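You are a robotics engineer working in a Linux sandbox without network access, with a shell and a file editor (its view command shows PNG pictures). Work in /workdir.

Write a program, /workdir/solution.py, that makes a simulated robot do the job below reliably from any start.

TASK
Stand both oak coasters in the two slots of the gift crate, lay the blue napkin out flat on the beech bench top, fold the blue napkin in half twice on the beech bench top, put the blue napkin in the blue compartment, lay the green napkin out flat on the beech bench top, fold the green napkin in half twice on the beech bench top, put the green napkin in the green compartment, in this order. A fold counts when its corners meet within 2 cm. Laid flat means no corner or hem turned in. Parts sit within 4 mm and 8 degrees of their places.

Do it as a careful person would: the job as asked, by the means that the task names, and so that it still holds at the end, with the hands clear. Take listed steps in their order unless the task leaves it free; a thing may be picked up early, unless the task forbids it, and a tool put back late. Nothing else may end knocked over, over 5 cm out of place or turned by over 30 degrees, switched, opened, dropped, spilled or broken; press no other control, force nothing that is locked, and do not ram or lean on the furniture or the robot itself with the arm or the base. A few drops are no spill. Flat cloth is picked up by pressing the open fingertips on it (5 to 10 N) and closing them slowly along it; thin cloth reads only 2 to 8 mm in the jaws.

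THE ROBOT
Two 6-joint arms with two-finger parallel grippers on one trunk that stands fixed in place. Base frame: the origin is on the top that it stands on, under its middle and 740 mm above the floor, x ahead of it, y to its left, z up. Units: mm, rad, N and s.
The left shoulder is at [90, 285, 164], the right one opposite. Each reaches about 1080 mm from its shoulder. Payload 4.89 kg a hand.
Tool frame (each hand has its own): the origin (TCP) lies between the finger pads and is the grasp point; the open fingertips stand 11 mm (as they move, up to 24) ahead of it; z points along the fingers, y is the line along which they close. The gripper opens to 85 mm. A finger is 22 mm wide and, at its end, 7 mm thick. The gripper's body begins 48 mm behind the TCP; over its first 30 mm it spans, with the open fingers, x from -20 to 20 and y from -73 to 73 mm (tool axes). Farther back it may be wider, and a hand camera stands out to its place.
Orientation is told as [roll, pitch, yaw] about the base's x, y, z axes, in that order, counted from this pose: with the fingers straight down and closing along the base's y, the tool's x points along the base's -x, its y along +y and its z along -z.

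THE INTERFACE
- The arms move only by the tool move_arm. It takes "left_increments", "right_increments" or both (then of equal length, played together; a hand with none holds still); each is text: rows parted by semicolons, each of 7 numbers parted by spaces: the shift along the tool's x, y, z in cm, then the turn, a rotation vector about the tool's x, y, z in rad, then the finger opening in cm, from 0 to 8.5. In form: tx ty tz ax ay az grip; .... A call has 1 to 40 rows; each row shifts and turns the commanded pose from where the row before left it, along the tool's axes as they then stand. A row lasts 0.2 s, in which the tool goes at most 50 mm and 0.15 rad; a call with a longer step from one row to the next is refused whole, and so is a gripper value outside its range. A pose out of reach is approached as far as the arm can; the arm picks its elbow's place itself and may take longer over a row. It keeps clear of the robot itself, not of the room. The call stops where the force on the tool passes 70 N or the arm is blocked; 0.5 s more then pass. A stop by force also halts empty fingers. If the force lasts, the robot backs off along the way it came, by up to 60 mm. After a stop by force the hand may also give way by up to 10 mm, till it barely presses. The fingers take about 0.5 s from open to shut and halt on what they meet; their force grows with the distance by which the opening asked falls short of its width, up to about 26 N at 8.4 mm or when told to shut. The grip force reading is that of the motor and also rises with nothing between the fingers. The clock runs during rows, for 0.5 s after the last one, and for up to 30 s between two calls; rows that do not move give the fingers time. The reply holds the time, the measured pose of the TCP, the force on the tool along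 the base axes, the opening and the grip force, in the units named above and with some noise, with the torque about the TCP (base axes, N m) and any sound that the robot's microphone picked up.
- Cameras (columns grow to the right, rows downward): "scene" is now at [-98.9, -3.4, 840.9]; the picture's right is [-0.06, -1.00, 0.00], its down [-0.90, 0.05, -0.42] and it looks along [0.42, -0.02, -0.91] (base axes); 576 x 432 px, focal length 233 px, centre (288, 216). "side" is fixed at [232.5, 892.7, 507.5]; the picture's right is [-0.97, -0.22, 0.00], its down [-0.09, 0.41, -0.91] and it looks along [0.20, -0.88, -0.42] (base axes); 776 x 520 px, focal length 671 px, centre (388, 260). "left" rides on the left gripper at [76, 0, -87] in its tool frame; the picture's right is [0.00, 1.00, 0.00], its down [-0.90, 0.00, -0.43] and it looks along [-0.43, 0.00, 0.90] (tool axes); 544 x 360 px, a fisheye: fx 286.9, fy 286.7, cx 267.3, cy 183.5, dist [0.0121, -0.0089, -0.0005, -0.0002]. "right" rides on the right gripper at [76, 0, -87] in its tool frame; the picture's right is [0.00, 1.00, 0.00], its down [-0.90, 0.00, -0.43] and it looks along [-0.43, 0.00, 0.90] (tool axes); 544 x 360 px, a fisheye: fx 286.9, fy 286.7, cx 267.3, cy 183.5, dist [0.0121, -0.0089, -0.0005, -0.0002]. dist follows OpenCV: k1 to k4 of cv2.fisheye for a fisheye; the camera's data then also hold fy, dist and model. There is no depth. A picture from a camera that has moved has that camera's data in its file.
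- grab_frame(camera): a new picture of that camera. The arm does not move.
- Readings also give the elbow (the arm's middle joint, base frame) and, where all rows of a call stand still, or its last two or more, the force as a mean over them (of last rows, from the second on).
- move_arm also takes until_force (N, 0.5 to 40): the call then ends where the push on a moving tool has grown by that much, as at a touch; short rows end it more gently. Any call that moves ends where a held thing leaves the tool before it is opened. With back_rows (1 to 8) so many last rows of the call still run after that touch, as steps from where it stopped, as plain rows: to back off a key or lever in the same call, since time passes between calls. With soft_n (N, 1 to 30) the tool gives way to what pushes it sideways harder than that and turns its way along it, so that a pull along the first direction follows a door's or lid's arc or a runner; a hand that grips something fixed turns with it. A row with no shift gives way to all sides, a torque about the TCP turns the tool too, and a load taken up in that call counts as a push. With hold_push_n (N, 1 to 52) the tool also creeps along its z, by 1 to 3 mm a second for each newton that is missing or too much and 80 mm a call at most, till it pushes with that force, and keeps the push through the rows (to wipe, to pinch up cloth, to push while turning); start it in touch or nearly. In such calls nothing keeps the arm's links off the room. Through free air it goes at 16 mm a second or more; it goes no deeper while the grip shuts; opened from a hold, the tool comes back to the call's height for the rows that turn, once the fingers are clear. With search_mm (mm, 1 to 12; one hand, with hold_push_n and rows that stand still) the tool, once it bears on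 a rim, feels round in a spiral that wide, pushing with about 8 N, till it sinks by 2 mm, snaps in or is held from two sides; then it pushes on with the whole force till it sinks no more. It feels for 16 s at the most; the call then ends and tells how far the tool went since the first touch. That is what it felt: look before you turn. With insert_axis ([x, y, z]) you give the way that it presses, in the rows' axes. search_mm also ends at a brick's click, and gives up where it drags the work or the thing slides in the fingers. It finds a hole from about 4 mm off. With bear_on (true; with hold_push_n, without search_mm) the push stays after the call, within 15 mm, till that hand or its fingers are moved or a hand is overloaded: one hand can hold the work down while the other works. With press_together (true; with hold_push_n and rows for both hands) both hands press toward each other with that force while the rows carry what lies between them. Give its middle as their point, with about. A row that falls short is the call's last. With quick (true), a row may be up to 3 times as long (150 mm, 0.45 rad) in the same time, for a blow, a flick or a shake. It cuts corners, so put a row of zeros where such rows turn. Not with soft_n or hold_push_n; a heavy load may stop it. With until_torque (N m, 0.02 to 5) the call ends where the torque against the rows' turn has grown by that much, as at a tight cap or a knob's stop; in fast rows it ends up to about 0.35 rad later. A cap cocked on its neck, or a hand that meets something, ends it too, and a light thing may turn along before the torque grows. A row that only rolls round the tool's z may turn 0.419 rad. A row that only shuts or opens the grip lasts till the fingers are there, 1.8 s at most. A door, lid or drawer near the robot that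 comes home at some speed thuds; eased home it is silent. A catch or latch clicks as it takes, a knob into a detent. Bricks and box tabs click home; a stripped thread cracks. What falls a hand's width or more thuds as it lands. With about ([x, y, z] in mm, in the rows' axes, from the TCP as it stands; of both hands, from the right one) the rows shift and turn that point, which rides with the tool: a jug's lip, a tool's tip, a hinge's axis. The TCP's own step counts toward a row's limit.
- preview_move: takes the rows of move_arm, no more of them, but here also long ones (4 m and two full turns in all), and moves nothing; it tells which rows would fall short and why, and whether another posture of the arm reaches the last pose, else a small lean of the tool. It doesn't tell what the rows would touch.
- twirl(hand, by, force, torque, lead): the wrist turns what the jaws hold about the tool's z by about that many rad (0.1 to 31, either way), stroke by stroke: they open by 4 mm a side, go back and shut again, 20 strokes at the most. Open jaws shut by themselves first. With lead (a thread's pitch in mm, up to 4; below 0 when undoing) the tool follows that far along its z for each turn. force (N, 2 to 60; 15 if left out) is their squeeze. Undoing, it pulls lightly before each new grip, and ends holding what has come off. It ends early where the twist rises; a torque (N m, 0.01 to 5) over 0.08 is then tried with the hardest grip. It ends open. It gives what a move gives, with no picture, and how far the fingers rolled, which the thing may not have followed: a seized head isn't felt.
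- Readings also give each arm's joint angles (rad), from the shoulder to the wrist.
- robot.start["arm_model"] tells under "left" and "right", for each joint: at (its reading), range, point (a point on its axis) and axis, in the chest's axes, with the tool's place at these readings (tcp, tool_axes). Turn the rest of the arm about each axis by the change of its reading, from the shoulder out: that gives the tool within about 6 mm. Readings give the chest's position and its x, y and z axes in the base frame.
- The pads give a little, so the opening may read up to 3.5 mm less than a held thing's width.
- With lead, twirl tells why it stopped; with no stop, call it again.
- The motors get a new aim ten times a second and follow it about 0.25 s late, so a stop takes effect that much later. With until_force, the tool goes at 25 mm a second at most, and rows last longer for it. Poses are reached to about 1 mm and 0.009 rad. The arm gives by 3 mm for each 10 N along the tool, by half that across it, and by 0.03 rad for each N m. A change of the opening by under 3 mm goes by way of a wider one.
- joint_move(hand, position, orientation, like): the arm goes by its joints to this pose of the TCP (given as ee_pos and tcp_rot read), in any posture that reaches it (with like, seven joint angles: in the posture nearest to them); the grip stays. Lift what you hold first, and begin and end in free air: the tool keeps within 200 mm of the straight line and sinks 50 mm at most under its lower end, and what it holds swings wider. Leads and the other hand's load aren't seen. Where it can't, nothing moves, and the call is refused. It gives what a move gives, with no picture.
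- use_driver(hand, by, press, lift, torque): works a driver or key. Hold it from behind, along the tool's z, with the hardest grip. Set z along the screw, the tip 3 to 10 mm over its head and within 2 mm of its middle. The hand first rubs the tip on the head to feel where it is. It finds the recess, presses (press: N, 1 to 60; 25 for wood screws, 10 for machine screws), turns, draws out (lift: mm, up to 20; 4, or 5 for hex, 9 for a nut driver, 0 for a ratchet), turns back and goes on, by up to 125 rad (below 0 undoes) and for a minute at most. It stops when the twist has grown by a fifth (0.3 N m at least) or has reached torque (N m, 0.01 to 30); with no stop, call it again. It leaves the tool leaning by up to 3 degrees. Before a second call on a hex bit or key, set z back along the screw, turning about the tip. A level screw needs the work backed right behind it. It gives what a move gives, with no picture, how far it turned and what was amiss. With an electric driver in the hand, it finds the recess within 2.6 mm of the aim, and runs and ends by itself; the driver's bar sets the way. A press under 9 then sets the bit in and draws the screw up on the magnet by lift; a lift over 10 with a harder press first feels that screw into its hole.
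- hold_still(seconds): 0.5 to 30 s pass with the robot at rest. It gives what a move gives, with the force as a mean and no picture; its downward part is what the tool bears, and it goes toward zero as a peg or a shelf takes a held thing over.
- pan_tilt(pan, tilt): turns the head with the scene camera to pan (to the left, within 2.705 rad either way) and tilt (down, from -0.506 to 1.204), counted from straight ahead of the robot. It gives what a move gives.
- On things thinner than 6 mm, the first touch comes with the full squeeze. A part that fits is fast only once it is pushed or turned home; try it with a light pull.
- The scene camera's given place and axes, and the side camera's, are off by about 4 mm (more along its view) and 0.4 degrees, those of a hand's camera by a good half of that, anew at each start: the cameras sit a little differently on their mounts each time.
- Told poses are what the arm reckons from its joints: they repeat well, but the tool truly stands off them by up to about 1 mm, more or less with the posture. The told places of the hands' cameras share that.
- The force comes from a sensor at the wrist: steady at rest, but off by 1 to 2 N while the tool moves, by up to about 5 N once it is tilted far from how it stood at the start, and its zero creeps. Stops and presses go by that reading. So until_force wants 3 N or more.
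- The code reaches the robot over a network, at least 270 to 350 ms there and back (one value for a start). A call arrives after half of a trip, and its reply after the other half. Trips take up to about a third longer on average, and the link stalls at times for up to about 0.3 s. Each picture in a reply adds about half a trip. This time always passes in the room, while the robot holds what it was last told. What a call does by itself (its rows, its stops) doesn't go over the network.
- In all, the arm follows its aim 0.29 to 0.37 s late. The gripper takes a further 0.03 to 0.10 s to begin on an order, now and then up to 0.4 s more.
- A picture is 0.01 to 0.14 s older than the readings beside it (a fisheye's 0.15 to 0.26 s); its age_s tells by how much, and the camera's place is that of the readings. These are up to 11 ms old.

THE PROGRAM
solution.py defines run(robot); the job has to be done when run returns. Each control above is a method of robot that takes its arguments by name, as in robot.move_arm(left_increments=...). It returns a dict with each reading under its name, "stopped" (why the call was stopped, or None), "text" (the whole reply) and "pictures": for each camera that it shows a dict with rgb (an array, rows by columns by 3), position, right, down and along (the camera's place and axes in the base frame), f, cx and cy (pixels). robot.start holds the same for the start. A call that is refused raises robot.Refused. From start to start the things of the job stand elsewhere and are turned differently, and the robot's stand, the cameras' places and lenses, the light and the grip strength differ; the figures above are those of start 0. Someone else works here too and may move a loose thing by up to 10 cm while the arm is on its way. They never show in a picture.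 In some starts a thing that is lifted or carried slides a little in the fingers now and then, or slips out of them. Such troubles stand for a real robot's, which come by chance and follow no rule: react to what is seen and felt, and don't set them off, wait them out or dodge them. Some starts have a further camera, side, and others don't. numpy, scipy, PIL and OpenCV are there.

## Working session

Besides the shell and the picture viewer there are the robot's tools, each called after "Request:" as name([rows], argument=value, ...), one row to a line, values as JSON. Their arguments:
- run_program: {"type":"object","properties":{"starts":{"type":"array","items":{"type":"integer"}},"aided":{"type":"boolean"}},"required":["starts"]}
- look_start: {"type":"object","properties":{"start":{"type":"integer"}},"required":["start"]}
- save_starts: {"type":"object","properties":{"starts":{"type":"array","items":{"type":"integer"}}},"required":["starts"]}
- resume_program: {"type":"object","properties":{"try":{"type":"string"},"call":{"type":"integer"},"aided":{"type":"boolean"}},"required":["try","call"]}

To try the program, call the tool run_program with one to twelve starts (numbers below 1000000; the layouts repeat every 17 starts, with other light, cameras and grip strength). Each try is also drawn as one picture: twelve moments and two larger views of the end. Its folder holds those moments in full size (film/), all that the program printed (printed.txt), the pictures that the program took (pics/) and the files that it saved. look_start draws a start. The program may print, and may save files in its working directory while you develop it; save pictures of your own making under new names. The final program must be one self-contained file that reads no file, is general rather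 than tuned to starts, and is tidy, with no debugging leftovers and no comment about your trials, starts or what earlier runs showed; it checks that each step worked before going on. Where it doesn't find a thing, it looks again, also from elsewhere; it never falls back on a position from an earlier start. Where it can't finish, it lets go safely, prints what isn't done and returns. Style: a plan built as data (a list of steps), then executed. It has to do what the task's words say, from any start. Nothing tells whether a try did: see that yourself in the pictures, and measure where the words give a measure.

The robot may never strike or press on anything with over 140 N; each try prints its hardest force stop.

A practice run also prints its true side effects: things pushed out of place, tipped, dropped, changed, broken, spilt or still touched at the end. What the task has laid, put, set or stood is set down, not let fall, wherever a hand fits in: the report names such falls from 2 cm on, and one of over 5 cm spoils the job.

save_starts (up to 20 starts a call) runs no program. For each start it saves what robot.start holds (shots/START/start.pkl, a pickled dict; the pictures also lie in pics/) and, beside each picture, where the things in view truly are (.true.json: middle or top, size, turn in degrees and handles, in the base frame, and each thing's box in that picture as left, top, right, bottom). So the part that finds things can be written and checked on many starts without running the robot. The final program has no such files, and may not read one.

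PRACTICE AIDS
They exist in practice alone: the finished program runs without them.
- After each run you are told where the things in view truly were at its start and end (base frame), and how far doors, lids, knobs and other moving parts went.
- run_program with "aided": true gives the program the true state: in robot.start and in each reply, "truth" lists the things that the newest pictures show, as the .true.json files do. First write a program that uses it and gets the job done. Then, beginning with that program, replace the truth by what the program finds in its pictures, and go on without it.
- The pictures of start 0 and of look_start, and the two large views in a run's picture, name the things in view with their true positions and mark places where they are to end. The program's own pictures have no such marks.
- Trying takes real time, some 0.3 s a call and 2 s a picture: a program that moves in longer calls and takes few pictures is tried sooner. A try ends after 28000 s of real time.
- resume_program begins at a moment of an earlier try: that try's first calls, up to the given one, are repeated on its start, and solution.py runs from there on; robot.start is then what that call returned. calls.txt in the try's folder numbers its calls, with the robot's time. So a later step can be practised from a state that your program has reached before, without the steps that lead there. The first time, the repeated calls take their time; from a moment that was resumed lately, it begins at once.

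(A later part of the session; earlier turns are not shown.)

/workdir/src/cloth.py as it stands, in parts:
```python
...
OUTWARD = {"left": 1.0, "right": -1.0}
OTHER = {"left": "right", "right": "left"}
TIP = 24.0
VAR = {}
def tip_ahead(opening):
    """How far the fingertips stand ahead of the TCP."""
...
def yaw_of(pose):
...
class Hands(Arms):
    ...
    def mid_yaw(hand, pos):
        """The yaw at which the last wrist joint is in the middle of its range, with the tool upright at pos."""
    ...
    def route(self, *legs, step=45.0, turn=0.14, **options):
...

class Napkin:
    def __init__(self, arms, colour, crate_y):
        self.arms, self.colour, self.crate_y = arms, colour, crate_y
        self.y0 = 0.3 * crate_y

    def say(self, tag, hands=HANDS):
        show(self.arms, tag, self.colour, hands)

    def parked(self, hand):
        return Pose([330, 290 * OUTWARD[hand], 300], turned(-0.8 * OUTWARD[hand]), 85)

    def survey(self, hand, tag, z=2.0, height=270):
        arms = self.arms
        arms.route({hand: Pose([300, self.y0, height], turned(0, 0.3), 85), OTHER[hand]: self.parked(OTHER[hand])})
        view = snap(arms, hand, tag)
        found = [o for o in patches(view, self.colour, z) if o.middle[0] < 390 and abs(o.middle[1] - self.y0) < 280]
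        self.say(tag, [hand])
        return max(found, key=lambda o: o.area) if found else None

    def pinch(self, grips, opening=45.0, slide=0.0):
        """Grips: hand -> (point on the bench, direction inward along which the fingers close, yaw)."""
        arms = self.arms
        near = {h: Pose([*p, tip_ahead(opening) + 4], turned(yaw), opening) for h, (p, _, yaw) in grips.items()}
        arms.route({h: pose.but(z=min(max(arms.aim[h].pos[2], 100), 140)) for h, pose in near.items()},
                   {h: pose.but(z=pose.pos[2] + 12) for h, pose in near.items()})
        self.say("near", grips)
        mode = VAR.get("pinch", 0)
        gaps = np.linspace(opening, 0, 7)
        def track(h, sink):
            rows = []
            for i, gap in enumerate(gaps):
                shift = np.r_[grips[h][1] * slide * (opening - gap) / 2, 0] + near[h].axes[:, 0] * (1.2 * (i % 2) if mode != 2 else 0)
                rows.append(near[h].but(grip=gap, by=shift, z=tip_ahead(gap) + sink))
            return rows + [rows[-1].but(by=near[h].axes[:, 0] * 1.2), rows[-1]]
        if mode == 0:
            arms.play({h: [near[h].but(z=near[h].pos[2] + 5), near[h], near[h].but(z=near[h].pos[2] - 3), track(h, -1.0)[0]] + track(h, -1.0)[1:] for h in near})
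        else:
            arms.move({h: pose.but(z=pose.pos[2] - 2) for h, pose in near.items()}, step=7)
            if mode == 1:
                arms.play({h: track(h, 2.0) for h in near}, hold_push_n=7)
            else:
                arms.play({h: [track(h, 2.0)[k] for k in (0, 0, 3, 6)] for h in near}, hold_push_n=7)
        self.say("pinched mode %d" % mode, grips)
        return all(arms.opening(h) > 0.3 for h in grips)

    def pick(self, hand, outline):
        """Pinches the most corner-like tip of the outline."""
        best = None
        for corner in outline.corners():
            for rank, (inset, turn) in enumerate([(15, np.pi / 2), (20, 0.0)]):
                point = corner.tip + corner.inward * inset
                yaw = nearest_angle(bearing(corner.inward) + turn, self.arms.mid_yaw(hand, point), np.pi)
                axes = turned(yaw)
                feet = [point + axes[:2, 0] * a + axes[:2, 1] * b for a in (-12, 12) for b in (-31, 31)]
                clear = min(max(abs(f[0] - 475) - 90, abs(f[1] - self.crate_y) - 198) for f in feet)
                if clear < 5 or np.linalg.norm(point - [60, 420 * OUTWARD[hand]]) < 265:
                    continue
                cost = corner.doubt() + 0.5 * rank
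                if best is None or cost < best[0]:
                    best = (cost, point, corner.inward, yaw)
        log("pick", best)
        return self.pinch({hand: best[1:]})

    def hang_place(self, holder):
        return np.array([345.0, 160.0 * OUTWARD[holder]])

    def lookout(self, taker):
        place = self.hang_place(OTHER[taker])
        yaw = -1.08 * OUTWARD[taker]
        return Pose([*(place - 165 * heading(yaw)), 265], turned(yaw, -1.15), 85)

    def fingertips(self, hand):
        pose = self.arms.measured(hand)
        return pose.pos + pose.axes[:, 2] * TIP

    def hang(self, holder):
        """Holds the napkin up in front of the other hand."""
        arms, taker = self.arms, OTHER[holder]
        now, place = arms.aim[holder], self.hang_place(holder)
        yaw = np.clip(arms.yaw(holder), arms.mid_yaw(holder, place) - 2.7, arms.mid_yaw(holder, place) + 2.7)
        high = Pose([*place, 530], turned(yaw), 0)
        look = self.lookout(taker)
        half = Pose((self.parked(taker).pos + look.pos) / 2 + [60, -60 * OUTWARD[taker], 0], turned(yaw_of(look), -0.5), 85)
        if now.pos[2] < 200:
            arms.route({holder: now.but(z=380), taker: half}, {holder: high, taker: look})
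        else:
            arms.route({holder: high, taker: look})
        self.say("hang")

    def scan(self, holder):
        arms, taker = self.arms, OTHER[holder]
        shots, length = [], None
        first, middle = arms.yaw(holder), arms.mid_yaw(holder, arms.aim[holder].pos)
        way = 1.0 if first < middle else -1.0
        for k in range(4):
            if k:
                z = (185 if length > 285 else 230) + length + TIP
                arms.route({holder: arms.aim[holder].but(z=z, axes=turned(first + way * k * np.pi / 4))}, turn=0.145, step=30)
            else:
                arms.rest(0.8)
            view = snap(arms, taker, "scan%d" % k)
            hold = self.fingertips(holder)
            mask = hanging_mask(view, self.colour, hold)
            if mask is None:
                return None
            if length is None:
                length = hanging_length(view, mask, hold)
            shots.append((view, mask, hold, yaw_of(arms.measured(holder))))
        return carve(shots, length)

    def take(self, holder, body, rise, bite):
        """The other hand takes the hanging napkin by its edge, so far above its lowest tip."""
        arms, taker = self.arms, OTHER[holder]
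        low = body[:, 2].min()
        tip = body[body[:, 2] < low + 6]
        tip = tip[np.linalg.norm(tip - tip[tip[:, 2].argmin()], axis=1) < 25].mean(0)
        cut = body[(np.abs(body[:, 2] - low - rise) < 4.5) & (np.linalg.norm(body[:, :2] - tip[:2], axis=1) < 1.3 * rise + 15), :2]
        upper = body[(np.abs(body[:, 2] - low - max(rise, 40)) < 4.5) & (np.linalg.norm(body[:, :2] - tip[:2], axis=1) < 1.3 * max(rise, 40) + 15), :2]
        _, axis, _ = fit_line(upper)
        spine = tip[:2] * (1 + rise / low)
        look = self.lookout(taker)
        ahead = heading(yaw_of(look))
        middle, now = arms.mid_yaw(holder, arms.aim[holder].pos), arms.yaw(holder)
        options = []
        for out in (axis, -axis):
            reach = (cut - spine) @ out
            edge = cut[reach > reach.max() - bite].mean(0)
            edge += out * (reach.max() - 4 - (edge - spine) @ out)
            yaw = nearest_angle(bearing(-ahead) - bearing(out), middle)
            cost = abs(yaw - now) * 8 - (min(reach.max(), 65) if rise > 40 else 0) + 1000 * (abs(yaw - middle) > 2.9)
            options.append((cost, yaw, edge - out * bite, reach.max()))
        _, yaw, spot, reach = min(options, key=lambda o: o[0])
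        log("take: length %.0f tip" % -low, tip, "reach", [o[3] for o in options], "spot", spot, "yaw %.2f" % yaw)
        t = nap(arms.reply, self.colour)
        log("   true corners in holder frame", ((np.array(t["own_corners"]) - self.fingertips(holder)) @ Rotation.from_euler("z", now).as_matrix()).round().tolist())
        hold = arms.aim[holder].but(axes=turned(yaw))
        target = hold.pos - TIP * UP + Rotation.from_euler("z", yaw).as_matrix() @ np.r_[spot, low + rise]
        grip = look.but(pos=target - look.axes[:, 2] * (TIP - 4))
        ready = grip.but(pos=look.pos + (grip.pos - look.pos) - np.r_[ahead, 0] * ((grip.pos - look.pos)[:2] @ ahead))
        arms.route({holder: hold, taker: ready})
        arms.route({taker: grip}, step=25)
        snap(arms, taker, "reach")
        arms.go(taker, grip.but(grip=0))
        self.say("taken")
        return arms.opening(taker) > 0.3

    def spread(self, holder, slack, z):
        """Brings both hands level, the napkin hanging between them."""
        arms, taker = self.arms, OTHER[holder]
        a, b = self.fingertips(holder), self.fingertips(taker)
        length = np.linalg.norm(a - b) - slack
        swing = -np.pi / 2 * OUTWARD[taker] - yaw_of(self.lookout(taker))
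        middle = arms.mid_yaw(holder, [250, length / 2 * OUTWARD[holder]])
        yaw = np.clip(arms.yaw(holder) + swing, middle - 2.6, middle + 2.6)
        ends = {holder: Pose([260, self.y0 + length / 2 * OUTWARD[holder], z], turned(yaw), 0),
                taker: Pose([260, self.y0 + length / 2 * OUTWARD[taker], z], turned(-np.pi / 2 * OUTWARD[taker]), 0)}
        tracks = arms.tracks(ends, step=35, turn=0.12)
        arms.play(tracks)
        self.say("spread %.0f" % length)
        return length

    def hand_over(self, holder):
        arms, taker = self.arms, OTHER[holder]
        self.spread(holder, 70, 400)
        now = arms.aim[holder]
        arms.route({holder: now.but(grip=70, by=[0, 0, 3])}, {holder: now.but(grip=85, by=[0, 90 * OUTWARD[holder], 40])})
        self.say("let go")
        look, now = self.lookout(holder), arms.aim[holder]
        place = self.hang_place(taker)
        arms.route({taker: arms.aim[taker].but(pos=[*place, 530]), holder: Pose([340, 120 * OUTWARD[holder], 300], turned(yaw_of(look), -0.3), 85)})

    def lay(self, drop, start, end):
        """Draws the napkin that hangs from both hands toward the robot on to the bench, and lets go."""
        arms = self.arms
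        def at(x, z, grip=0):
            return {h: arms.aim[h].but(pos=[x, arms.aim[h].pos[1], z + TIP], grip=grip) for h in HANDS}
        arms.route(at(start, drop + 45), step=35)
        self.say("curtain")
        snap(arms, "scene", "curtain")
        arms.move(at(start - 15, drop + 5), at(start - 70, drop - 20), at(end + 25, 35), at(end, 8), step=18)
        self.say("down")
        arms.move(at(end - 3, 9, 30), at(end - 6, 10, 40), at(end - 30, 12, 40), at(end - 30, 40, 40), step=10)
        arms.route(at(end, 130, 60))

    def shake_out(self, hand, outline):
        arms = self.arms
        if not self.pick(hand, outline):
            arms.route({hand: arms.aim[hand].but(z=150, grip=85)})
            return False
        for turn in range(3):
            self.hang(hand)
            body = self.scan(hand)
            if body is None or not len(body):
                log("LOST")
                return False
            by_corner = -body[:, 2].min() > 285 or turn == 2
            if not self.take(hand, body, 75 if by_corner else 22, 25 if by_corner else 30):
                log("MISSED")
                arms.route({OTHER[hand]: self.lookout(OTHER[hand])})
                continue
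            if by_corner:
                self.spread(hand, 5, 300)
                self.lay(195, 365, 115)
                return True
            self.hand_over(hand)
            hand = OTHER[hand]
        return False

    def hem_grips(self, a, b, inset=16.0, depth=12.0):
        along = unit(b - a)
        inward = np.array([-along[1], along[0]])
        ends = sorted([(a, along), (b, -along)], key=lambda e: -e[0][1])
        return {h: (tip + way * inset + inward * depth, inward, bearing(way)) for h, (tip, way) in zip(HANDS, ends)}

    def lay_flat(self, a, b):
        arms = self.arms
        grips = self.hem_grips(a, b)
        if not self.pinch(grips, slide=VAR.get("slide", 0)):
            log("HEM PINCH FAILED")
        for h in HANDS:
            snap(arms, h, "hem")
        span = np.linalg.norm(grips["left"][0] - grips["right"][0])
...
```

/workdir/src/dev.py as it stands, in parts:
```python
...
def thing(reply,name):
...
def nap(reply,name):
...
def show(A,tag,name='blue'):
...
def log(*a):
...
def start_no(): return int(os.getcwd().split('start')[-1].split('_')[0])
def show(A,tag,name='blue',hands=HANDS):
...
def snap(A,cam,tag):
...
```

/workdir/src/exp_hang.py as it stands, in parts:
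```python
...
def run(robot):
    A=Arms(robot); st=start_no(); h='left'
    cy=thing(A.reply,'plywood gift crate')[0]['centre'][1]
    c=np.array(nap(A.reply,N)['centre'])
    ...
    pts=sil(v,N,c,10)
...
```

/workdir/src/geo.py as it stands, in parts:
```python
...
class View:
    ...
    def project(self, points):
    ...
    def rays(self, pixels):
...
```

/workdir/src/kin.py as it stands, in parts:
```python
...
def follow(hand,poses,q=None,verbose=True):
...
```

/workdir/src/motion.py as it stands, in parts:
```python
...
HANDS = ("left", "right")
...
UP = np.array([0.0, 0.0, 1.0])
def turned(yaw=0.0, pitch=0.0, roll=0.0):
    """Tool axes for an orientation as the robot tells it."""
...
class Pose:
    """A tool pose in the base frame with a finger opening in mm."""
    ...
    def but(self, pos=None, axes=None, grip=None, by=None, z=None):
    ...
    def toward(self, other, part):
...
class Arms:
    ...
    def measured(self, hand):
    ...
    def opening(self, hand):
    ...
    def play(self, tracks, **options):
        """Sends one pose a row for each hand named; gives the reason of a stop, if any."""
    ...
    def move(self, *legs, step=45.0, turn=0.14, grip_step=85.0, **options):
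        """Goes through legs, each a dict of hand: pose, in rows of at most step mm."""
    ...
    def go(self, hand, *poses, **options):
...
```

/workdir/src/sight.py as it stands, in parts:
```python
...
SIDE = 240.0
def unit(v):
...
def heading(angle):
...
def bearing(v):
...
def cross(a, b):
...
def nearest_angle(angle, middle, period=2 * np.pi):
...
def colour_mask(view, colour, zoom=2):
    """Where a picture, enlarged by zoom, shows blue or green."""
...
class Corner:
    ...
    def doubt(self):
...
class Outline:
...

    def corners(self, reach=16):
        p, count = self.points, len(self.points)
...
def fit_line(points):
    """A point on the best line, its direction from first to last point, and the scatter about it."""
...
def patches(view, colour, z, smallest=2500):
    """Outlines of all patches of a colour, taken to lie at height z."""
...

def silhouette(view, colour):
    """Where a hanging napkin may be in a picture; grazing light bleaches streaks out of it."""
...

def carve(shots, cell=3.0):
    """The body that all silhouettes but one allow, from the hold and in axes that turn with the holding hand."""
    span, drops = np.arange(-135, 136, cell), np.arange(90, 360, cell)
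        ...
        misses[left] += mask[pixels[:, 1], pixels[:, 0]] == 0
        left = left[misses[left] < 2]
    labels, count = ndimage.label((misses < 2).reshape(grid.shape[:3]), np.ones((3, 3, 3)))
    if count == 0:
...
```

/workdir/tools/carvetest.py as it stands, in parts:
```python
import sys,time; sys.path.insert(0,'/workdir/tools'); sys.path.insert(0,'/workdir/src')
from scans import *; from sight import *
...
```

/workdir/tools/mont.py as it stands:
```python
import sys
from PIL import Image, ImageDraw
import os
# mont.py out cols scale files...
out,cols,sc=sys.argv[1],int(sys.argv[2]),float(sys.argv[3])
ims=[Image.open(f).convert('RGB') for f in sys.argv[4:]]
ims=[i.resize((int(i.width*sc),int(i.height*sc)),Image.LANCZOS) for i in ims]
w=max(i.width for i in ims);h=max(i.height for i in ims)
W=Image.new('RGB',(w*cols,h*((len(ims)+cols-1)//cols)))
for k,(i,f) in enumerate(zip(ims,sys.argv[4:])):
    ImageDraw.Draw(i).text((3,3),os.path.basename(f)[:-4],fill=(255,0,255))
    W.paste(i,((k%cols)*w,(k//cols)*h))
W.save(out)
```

View /workdir/view/a.png

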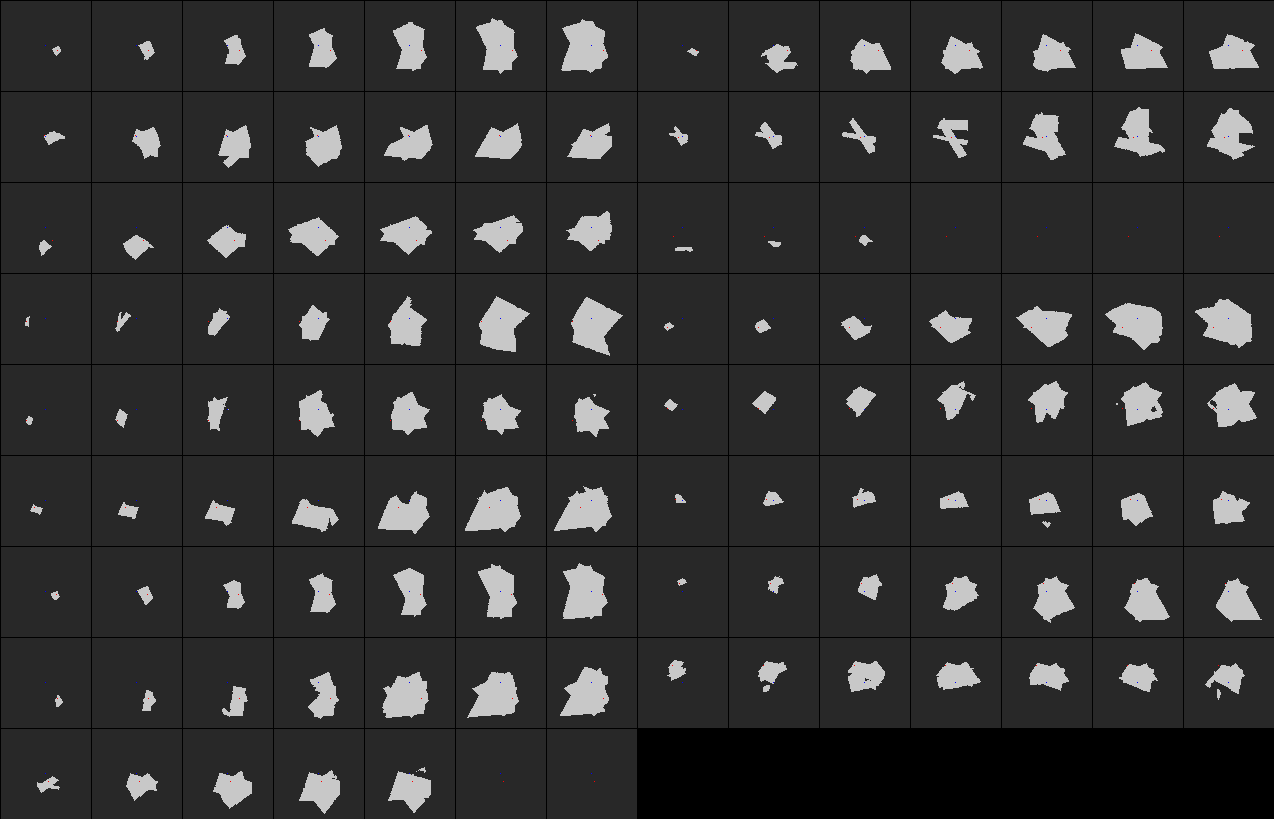

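```bash
cd /workdir && cat src/kin.py && python3 tools/mont.py view/a.png 3 0.9 runs/006_start3/snaps/01{7,8}_*.png runs/006_start2/snaps/018_*.png runs/006_start0/snaps/018_*.png runs/006_start4/snaps/018_*.png runs/006_start3/snaps/016_*.png
```

```text
import numpy as np, pickle
from scipy.spatial.transform import Rotation
from motion import *
M=pickle.load(open('/workdir/shots/0/start.pkl','rb'))['arm_model']
J=[0,1,3,4,5,6]
def fk(hand,q):
    m=M[hand]; R=np.eye(3); t=np.zeros(3); pts=[]; axs=[]
    for k,j in enumerate(J):
        p=np.array(m['point'][j])+[0,0,164]; a=np.array(m['axis'][j]); a=a/np.linalg.norm(a)
        pts.append(R@p+t); axs.append(R@a)
        r=Rotation.from_rotvec(a*(q[k]-m['at'][j])).as_matrix()
        t=t+R@(p-r@p); R=R@r
    return R@(np.array(m['tcp'])+[0,0,164])+t, R@np.array(m['tool_axes']).T, np.array(pts), np.array(axs)
def q0(hand): return np.array([M[hand]['at'][j] for j in J])
def ik(hand,pos,R,q):
    q=q.copy()
    for i in range(50):
        p,Rr,pts,axs=fk(hand,q)
        e=np.r_[(pos-p)/300,Rotation.from_matrix(R@Rr.T).as_rotvec()]
        if np.linalg.norm(e)<1e-4: break
        Jm=np.vstack([np.cross(axs,p-pts).T/300,axs.T])
        dq=Jm.T@np.linalg.solve(Jm@Jm.T+1e-5*np.eye(6),e)
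        q+=dq*min(1,0.3/abs(dq).max())
    return q,np.linalg.norm(e)
def follow(hand,poses,q=None,verbose=True):
    q=q0(hand) if q is None else q
    p,R,_,_=fk(hand,q); cur=Pose(p,R,0)
    rng=np.array([M[hand]['range'][j] for j in J])
    for P in poses:
        worst=0;marg=9;jump=0
        for i in range(20):
            w=cur.toward(P,(i+1)/20); qn,e=ik(hand,w.pos,w.axes,q); worst=max(worst,e); jump=max(jump,abs(qn-q).max()); q=qn
            marg=min(marg,(q-rng[:,0]).min(),(rng[:,1]-q).min())
        cur=P
        if verbose:
            pts=fk(hand,q)[2]
            print(hand,P.pos.round(),'q',np.round(q,2).tolist(),'err %.3f marg %.2f jump %.2f'%(worst,marg,jump),'elbow',pts[2].round(),'w1',pts[3].round(),'w2',pts[4].round())
    return q
```

View /workdir/view/a.png

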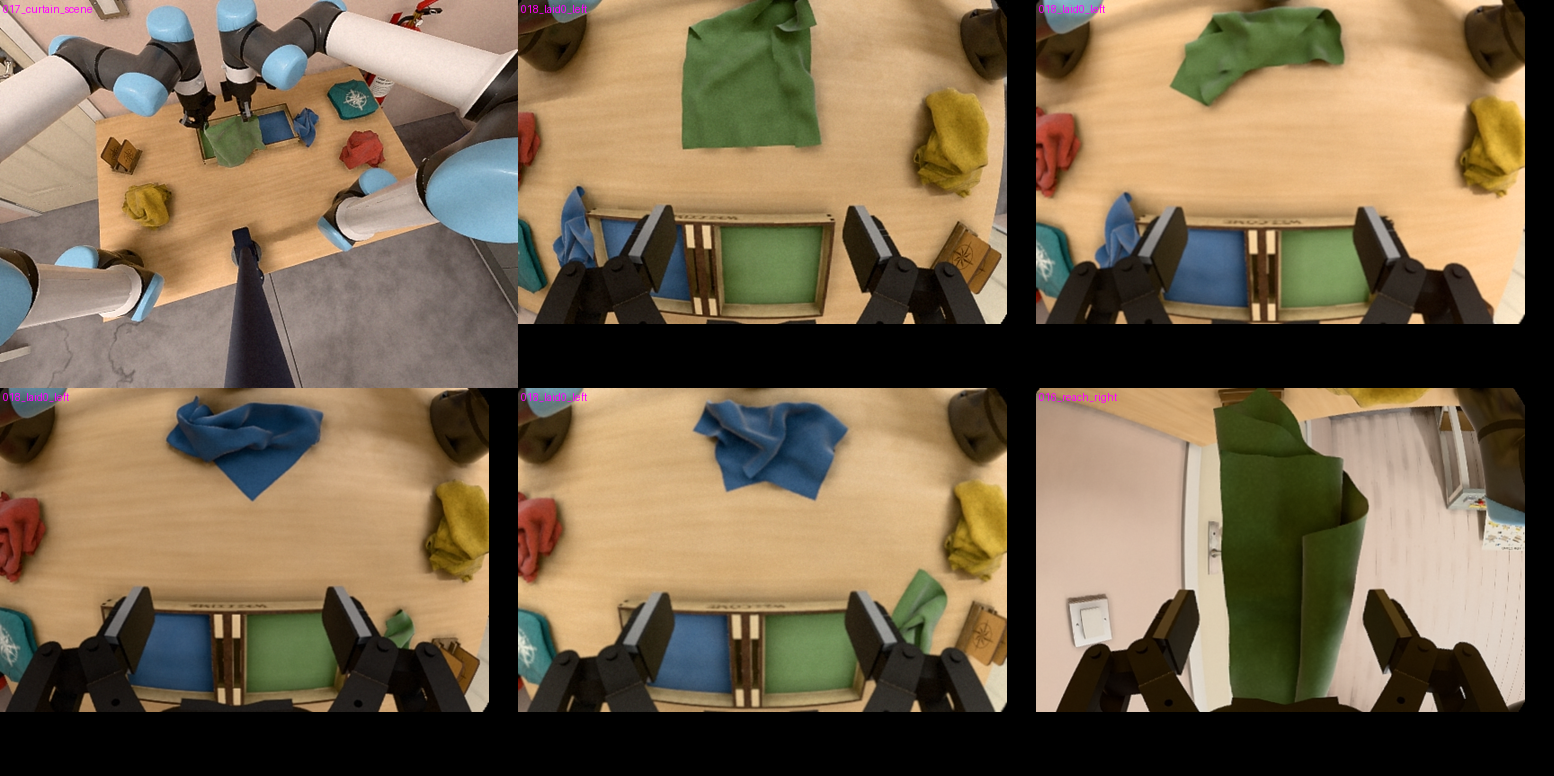

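```bash
cd /workdir
python3 - <<'EOF'
s=open('/workdir/src/sight.py').read()
i=s.index('def silhouette')
j=s.index('def carve')
s=s[:i]+'''def silhouette(view, backdrop, colour):
    """Where a hanging napkin may be: its colour, or, as grazing light bleaches it, a change from the backdrop."""
    rows, columns = np.indices(view.rgb.shape[:2])
    source = backdrop.project(view.pos + 1500 * view.rays(np.stack([columns, rows], -1))).astype(np.float32)
    before = cv2.remap(backdrop.rgb, source, None, cv2.INTER_LINEAR, borderMode=cv2.BORDER_REPLICATE)
    before, now = (np.log(cv2.GaussianBlur(rgb.astype(np.float32), (0, 0), 0.7) + 12) for rgb in (before, view.rgb))
    coloured = colour_mask(view, colour, zoom=1) > 0
    now -= np.median((now - before)[~coloured & (before.max(-1) < np.log(250))], axis=0)
    near = np.ones((3, 3), np.uint8)
    change = np.maximum(cv2.erode(before, near) - now, now - cv2.dilate(before, near)).max(-1)
    changed = (change > 0.16) & (ndimage.distance_transform_edt(~coloured) < 45)
    mask = cv2.morphologyEx((changed | coloured).astype(np.uint8), cv2.MORPH_CLOSE, np.ones((5, 7), np.uint8))
    return cv2.dilate(mask, np.ones((3, 9), np.uint8))


'''+s[j:]
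s=s.replace('misses[left] < 2','misses[left] < 1').replace('(misses < 2)','(misses < 1)').replace('all silhouettes but one allow','all silhouettes allow')
s=s.replace('''    def corners(self, reach=16):''','''    def box(self):
        """The corners of the smallest rectangle round it, counter-clockwise."""
        corners = cv2.boxPoints(cv2.minAreaRect(self.points.astype(np.float32))).astype(float)
        return corners if cross(corners[1] - corners[0], corners[2] - corners[1]) > 0 else corners[::-1]

    def corners(self, reach=16):''')
open('/workdir/src/sight.py','w').write(s)

s=open('/workdir/src/cloth.py').read()
i=s.index('class Napkin')
s=s[:i]+'''class Napkin:
    def __init__(self, arms, colour, crate_y):
        self.arms, self.colour, self.crate_y = arms, colour, crate_y
        self.y0 = 0.3 * crate_y
        self.backdrops = {}

    def say(self, tag, hands=HANDS):
        show(self.arms, tag, self.colour, hands)

    def parked(self, hand):
        return Pose([330, 290 * OUTWARD[hand], 300], turned(-0.8 * OUTWARD[hand]), 85)

    def survey(self, hand, tag, z=2.0):
        arms = self.arms
        arms.route({hand: Pose([290, self.y0, 275], turned(0, 0.3), 85), OTHER[hand]: self.parked(OTHER[hand])})
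        view = snap(arms, hand, tag)
        found = [o for o in patches(view, self.colour, z) if o.middle[0] < 390 and abs(o.middle[1] - self.y0) < 280]
        self.say(tag, [hand])
        return max(found, key=lambda o: o.area) if found else None

    def pinch(self, grips, opening=45.0, slide=0.0, above=4.0):
        """Grips: hand -> (point on the bench, direction inward along which the fingers close, yaw)."""
        arms = self.arms
        near = {h: Pose([*p, tip_ahead(opening) + above], turned(yaw), opening) for h, (p, _, yaw) in grips.items()}
        arms.route({h: pose.but(z=min(max(arms.aim[h].pos[2], 100), 140)) for h, pose in near.items()},
                   {h: pose.but(z=pose.pos[2] + 12) for h, pose in near.items()})
        arms.move(near, step=7)
        def track(h):
            rows = []
            for i, gap in enumerate([opening] * 3 + list(np.linspace(opening, 0, 8)) + [0, 0]):
                shift = np.r_[grips[h][1] * slide * (opening - gap) / 2, 0] + near[h].axes[:, 0] * (0.6 * (i % 2))
                rows.append(near[h].but(grip=gap, by=shift, z=tip_ahead(gap) + above))
            return rows
        arms.play({h: track(h) for h in near}, hold_push_n=7)
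        self.say("pinched", grips)
        return all(arms.opening(h) > 0.3 for h in grips)

    def best_tip(self, outline, hands):
        """The hand and the grip for the most corner-like tip of the outline."""
        best = None
        for corner in outline.corners():
            for hand in hands:
                for rank, (inset, turn) in enumerate([(14, np.pi / 2), (20, 0.0)]):
                    point = corner.tip + corner.inward * inset
                    yaw = nearest_angle(bearing(corner.inward) + turn, self.arms.mid_yaw(hand, point), np.pi)
                    axes = turned(yaw)
                    feet = [point + axes[:2, 0] * a + axes[:2, 1] * b for a in (-12, 12) for b in (-31, 31)]
                    clear = min(max(abs(f[0] - 475) - 90, abs(f[1] - self.crate_y) - 198) for f in feet)
                    if clear < 5 or np.linalg.norm(point - [60, 420 * OUTWARD[hand]]) < 265 or point[0] < 75:
                        continue
                    cost = corner.doubt() + 0.5 * rank - OUTWARD[hand] * point[1] / 2000
                    if best is None or cost < best[0]:
                        best = (cost, hand, (point, corner.inward, yaw))
        log("pick", best)
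        return best[1:]

    def hang_pose(self, holder, yaw):
        return Pose([345.0, 160.0 * OUTWARD[holder], 540.0], turned(yaw), 0)

    def lookout(self, taker):
        place = self.hang_pose(OTHER[taker], 0).pos[:2]
        yaw = -1.08 * OUTWARD[taker]
        return Pose([*(place - 175 * heading(yaw)), 315], turned(yaw, -1.15), 85)

    def halfway(self, taker):
        look = self.lookout(taker)
        return Pose([330, 150 * OUTWARD[taker], 310], turned(yaw_of(look), -0.5), 85)

    def fingertips(self, hand):
        pose = self.arms.measured(hand)
        return pose.pos + pose.axes[:, 2] * TIP

    def note_backdrop(self, holder):
        arms, taker = self.arms, OTHER[holder]
        if taker not in self.backdrops:
            high = self.hang_pose(holder, 0).but(grip=85)
            arms.route({holder: high, taker: self.halfway(taker)}, {taker: self.lookout(taker)})
            self.backdrops[taker] = snap(arms, taker, "backdrop")
            arms.route({taker: self.halfway(taker)}, {taker: self.parked(taker)})

    def hang(self, holder):
        """Holds the napkin up in front of the other hand."""
        arms, taker = self.arms, OTHER[holder]
        now = arms.aim[holder]
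        middle = arms.mid_yaw(holder, self.hang_pose(holder, 0).pos)
        high = self.hang_pose(holder, np.clip(arms.yaw(holder), middle - 2.7, middle + 2.7))
        arms.route({holder: now.but(z=380)}, {holder: high, taker: self.halfway(taker)}, {taker: self.lookout(taker)})
        self.say("hang")

    def scan(self, holder):
        arms, taker = self.arms, OTHER[holder]
        shots = []
        first, middle = arms.yaw(holder), arms.mid_yaw(holder, arms.aim[holder].pos)
        way = 1.0 if first < middle else -1.0
        for k in range(6):
            if k:
                arms.route({holder: arms.aim[holder].but(axes=turned(first + way * k * np.pi / 6))}, turn=0.14)
            view = snap(arms, taker, "scan%d" % k)
            mask = silhouette(view, self.backdrops[taker], self.colour)
            shots.append((view, mask, self.fingertips(holder), yaw_of(arms.measured(holder))))
        return carve(shots)

    def take(self, holder, body, bite=25.0):
        """The other hand takes the hanging napkin by a hem, well above its lowest tip."""
        arms, taker = self.arms, OTHER[holder]
        low = body[:, 2].min()
        rise = float(np.clip(-low - 205, 50, 80))
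        tip = body[body[:, 2] < low + 6]
        tip = tip[np.linalg.norm(tip - tip[tip[:, 2].argmin()], axis=1) < 25].mean(0)
        def layer(r):
            return body[(np.abs(body[:, 2] - low - r) < 4.5) & (np.linalg.norm(body[:, :2] - tip[:2], axis=1) < 1.2 * r + 15), :2]
        cut = layer(rise)
        _, axis, _ = fit_line(layer(40))
        spine = tip[:2] * (1 + rise / low)
        look = self.lookout(taker)
        ahead = heading(yaw_of(look))
        middle, now = arms.mid_yaw(holder, arms.aim[holder].pos), arms.yaw(holder)
        options = []
        for out in (axis, -axis):
            reach = (cut - spine) @ out
            edge = cut[reach > reach.max() - bite].mean(0)
            edge += out * (reach.max() - 4 - (edge - spine) @ out)
            yaw = nearest_angle(bearing(-ahead) - bearing(out), middle)
            cost = abs(yaw - now) * 4 - min(reach.max(), 65) + 1000 * (abs(yaw - middle) > 2.9)
            options.append((cost, yaw, edge - out * bite, reach.max()))
        _, yaw, spot, reach = min(options, key=lambda o: o[0])
        log("take: length %.0f tip" % -low, tip, "reach", np.array([o[3] for o in options]), "spot", spot, "yaw %.2f" % yaw)
        t = nap(arms.reply, self.colour)
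        log("   true corners in holder frame", ((np.array(t["own_corners"]) - self.fingertips(holder)) @ Rotation.from_euler("z", now).as_matrix()).round().tolist())
        hold = arms.aim[holder].but(axes=turned(yaw))
        target = hold.pos - TIP * UP + Rotation.from_euler("z", yaw).as_matrix() @ np.r_[spot, low + rise]
        grip = look.but(pos=target - look.axes[:, 2] * (TIP - 4))
        ready = grip.but(by=-np.r_[ahead, 0] * ((grip.pos - look.pos)[:2] @ ahead))
        arms.route({holder: hold, taker: ready})
        arms.route({taker: grip}, step=25)
        snap(arms, taker, "reach")
        arms.go(taker, grip.but(grip=0))
        self.say("taken")
        return arms.opening(taker) > 0.3

    def spread(self, holder):
        """Brings both hands level and draws the napkin taut between them."""
        arms, taker = self.arms, OTHER[holder]
        length = np.linalg.norm(self.fingertips(holder) - self.fingertips(taker)) - 35
        swing = -np.pi / 2 * OUTWARD[taker] - yaw_of(self.lookout(taker))
        middle = arms.mid_yaw(holder, [300, length / 2 * OUTWARD[holder]])
        yaw = np.clip(arms.yaw(holder) + swing, middle - 2.6, middle + 2.6)
        def ends(span):
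            return {holder: Pose([300, self.y0 + span / 2 * OUTWARD[holder], 320], turned(yaw), 0),
                    taker: Pose([300, self.y0 + span / 2 * OUTWARD[taker], 320], turned(-np.pi / 2 * OUTWARD[taker]), 0)}
        arms.route(ends(length), step=35, turn=0.12)
        self.say("spread %.0f" % length)
        arms.move(ends(length + 90), step=4, until_force=3)
        self.say("taut")

    def lay(self, drop, start, end):
        """Draws the napkin that hangs from both hands toward the robot on to the bench, and lets go."""
        arms = self.arms
        def at(x, z, grip=0):
            return {h: arms.aim[h].but(pos=[x, arms.aim[h].pos[1], z + TIP], grip=grip) for h in HANDS}
        arms.route(at(start, drop + 45), step=35)
        self.say("curtain")
        snap(arms, "scene", "curtain")
        arms.move(at(start - 15, drop + 5), at(start - 70, drop - 20), at(end + 25, 35), at(end, 8), step=18)
        self.say("down")
        arms.move(at(end - 3, 9, 30), at(end - 6, 10, 40), at(end - 30, 12, 40), at(end - 30, 40, 40), step=10)
        arms.route(at(end, 130, 60))

    def shake_out(self, outline, hands=HANDS):
        arms = self.arms
        holder, grip = self.best_tip(outline, hands)
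        taker = OTHER[holder]
        self.note_backdrop(holder)
        arms.route({taker: self.parked(taker)})
        if not self.pinch({holder: grip}, above=6):
            arms.route({holder: arms.aim[holder].but(z=150, grip=85)})
            return False
        self.hang(holder)
        for _ in range(3):
            body = self.scan(holder)
            if not len(body):
                log("LOST")
                return False
            if self.take(holder, body):
                self.spread(holder)
                self.lay(195, 372, 135)
                return True
            log("MISSED")
            arms.route({taker: self.lookout(taker)})
        return False

    def hem_grips(self, a, b, inset=16.0, depth=10.0):
        along = unit(b - a)
        inward = np.array([-along[1], along[0]])
        ends = sorted([(a, along), (b, -along)], key=lambda e: -e[0][1])
        return {h: (tip + way * inset + inward * depth, inward, bearing(way)) for h, (tip, way) in zip(HANDS, ends)}

    def lay_flat(self, a, b):
        arms = self.arms
        grips = self.hem_grips(a, b)
        if not self.pinch(grips, slide=1.0):
            log("HEM PINCH FAILED")
        for h in HANDS:
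            snap(arms, h, "hem")
        span = np.linalg.norm(grips["left"][0] - grips["right"][0])
        lift = {h: arms.aim[h].but(by=np.r_[grips[h][1] * 40, 220]) for h in HANDS}
        arms.route(lift, {h: Pose([300, self.y0 + OUTWARD[h] * span / 2, 330], turned(-np.pi / 2 * OUTWARD[h]), 0) for h in HANDS}, step=35)
        self.lay(SIDE - 30, 375, 135)

    def turn_over(self, targets, peak):
        """Carries the held edge in an arc to the targets (hand -> fingertip place, yaw), and lets go."""
        arms = self.arms
        start = dict(arms.aim)
        def at(t, z, grip=0, more=0):
            poses = {}
            for h, (point, yaw) in targets.items():
                way = unit(point - start[h].pos[:2])
                pose = start[h].toward(Pose([*point, 0], turned(yaw), 0), t)
                poses[h] = pose.but(z=TIP + z, grip=grip, by=np.r_[way * more, 0])
            return poses
        arc = [at((1 - np.cos(a)) / 2 * 0.6 + 0.4 * a / np.pi, peak * np.sin(a) ** 0.9 + 8 * a / np.pi) for a in np.linspace(0, np.pi, 17)[1:]]
        arms.move(*arc, step=30)
        self.say("folded", targets)
        arms.move(at(1, 9, 30, 3), at(1, 10, 40, 6), at(1, 12, 40, 20), at(1, 40, 40, 20), step=10)
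        arms.route(at(1, 130, 60))

    def fold_once(self, box):
        k = int(np.argmin(box[:, 0] + np.roll(box, -1, 0)[:, 0]))
        a, b, c, d = np.roll(box, -k, 0)
        grips, goals = self.hem_grips(a, b), self.hem_grips(c, d, depth=32.0)
        if not self.pinch(grips, slide=1.0):
            log("FOLD PINCH FAILED")
        self.turn_over({h: (goals[h][0], goals[h][2]) for h in HANDS}, 70)

    def fold_again(self, box, hand):
        k = int(np.argmax(OUTWARD[hand] * (box[:, 1] + np.roll(box, -1, 0)[:, 1])))
        a, b, c, d = np.roll(box, -k, 0)
        inward = unit(c + d - a - b)
        yaw = nearest_angle(bearing(inward) + np.pi / 2, 0, np.pi)
        self.arms.route({OTHER[hand]: self.parked(OTHER[hand])})
        if not self.pinch({hand: ((a + b) / 2 + inward * 10, inward, yaw)}, slide=1.0, above=6):
            log("FOLD2 PINCH FAILED")
        snap(self.arms, hand, "fold2grip")
        self.turn_over({hand: ((c + d) / 2 - inward * 32, yaw)}, 70)
'''
open('/workdir/src/cloth.py','w').write(s)
EOF
cat > solution.py <<'EOF'
import sys,os; sys.path.insert(0,'/workdir/src')
from dev import *
from cloth import *
import traceback
def sides(o):
    b=o.box(); return np.linalg.norm(b-np.roll(b,-1,0),axis=1)[:2]
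def run(robot):
    A=Hands(robot); st=start_no()
    colour,h=('green','left') if st%4 else ('blue','right')
    log(VAR,colour)
    cy=thing(A.reply,'plywood gift crate')[0]['centre'][1]
    N=Napkin(A,colour,cy)
    c=np.array(nap(A.reply,colour)['centre'])
    A.route({h:Pose([c[0]-20,c[1],230],turned(0,0.2),85),OTHER[h]:N.parked(OTHER[h])})
    v=snap(A,h,'heap')
    o=min(patches(v,colour,8),key=lambda o:np.linalg.norm(o.middle-c[:2]))
    try:
        N.shake_out(o,[h])
        for k in range(4):
            o=N.survey('left','laid%d'%k)
            hems=o.hems()
            log('area %.0f'%o.area,sides(o),[(round(float(d),1),a.tip.round().tolist(),b.tip.round().tolist()) for d,a,b in hems[:3]])
            if o.area>0.95*SIDE**2 and o.area>0.93*sides(o).prod():
                N.fold_once(o.box())
                o=N.survey('left','fold1'); log('area %.0f'%o.area,sides(o))
                N.fold_again(o.box(),'left')
                o=N.survey('left','fold2'); log('area %.0f'%o.area,sides(o))
                break
            if k==3 or A.reply['t']>170: break
            hems=[x for x in hems if abs(unit(x[1].tip-x[2].tip)[1])>0.6]
            if hems and hems[0][0]<7: N.lay_flat(hems[0][1].tip,hems[0][2].tip)
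            else: N.shake_out(o)
    except Exception:
        log(traceback.format_exc())
EOF
python3 - <<'EOF'
import sys; sys.path.insert(0,'/workdir/src')
from cloth import *; from kin import *
N=Napkin(None,'blue',-25)
for h in HANDS:
    follow(h,[N.parked(h),N.halfway(h),N.lookout(h),N.lookout(h).but(z=250),N.lookout(h).but(z=400), N.hang_pose(h,0)])
EOF
```

```text
left [330. 290. 300.] q [-0.01, -0.55, 2.08, 1.53, 1.57, -0.81] err 0.000 marg 0.78 jump 0.03 elbow [-163.  410.  525.] w1 [228. 416. 542.] w2 [230. 288. 542.]
left [330. 150. 310.] q [0.15, -0.63, 2.24, 1.93, 1.18, -0.87] err 0.000 marg 0.62 jump 0.03 elbow [-187.  450.  508.] w1 [200. 392. 491.] w2 [181. 266. 491.]
left [263.  -6. 315.] q [0.6, -0.34, 2.57, 3.33, 1.14, -0.21] err 0.000 marg 0.29 jump 0.09 elbow [-62. 496. 564.] w1 [194. 319. 325.] w2 [121. 215. 325.]
left [263.  -6. 250.] q [0.6, -0.12, 2.67, 3.66, 1.14, -0.21] err 0.000 marg 0.19 jump 0.02 elbow [ 15. 443. 586.] w1 [194. 319. 260.] w2 [121. 215. 260.]
left [263.  -6. 400.] q [0.6, -0.5, 2.4, 3.01, 1.14, -0.21] err 0.000 marg 0.20 jump 0.04 elbow [-111.  530.  537.] w1 [194. 319. 410.] w2 [121. 215. 410.]
left [345. 160. 540.] q [0.38, -0.18, 1.21, 1.04, 1.57, 0.38] err 0.000 marg 0.50 jump 0.12 elbow [-13. 442. 582.] w1 [300. 315. 782.] w2 [252. 198. 782.]
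right [ 330. -290.  300.] q [-0.01, -0.55, 2.08, 1.53, 1.57, -0.81] err 0.000 marg 0.78 jump 0.05 elbow [-164. -410.  525.] w1 [ 228. -416.  542.] w2 [ 230. -289.  542.]
right [ 330. -150.  310.] q [0.15, -0.63, 2.24, 1.93, 1.18, -0.87] err 0.000 marg 0.62 jump 0.03 elbow [-187. -450.  508.] w1 [ 200. -392.  491.] w2 [ 181. -266.  491.]
right [263.   6. 315.] q [0.6, -0.34, 2.57, 3.33, 1.14, -0.21] err 0.000 marg 0.29 jump 0.09 elbow [ -62. -496.  564.] w1 [ 194. -319.  325.] w2 [ 121. -215.  325.]
right [263.   6. 250.] q [0.6, -0.12, 2.67, 3.66, 1.14, -0.21] err 0.000 marg 0.19 jump 0.02 elbow [  15. -443.  586.] w1 [ 194. -319.  260.] w2 [ 121. -215.  260.]
right [263.   6. 400.] q [0.6, -0.5, 2.4, 3.01, 1.14, -0.21] err 0.000 marg 0.20 jump 0.04 elbow [-112. -530.  537.] w1 [ 194. -319.  410.] w2 [ 121. -215.  410.]
right [ 345. -160.  540.] q [0.38, -0.18, 1.21, 1.04, 1.57, 0.38] err 0.000 marg 0.50 jump 0.12 elbow [ -13. -442.  582.] w1 [ 300. -315.  782.] w2 [ 252. -198.  782.]
```

```bash
cd /workdir && ls runs && python3 -c "import solution" && grep -n "def " src/cloth.py | wc -l && tail -5 solution.py
```

```text
002_start0
003_start0
004_start0
004_start1
004_start2
005_start0
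005_start1
005_start2
005_start3
005_start4
005_start5
005_start6
005_start7
006_start0
006_start1
006_start2
006_start3
006_start4
006_start5
37
            hems=[x for x in hems if abs(unit(x[1].tip-x[2].tip)[1])>0.6]
            if hems and hems[0][0]<7: N.lay_flat(hems[0][1].tip,hems[0][2].tip)
            else: N.shake_out(o)
    except Exception:
        log(traceback.format_exc())
```

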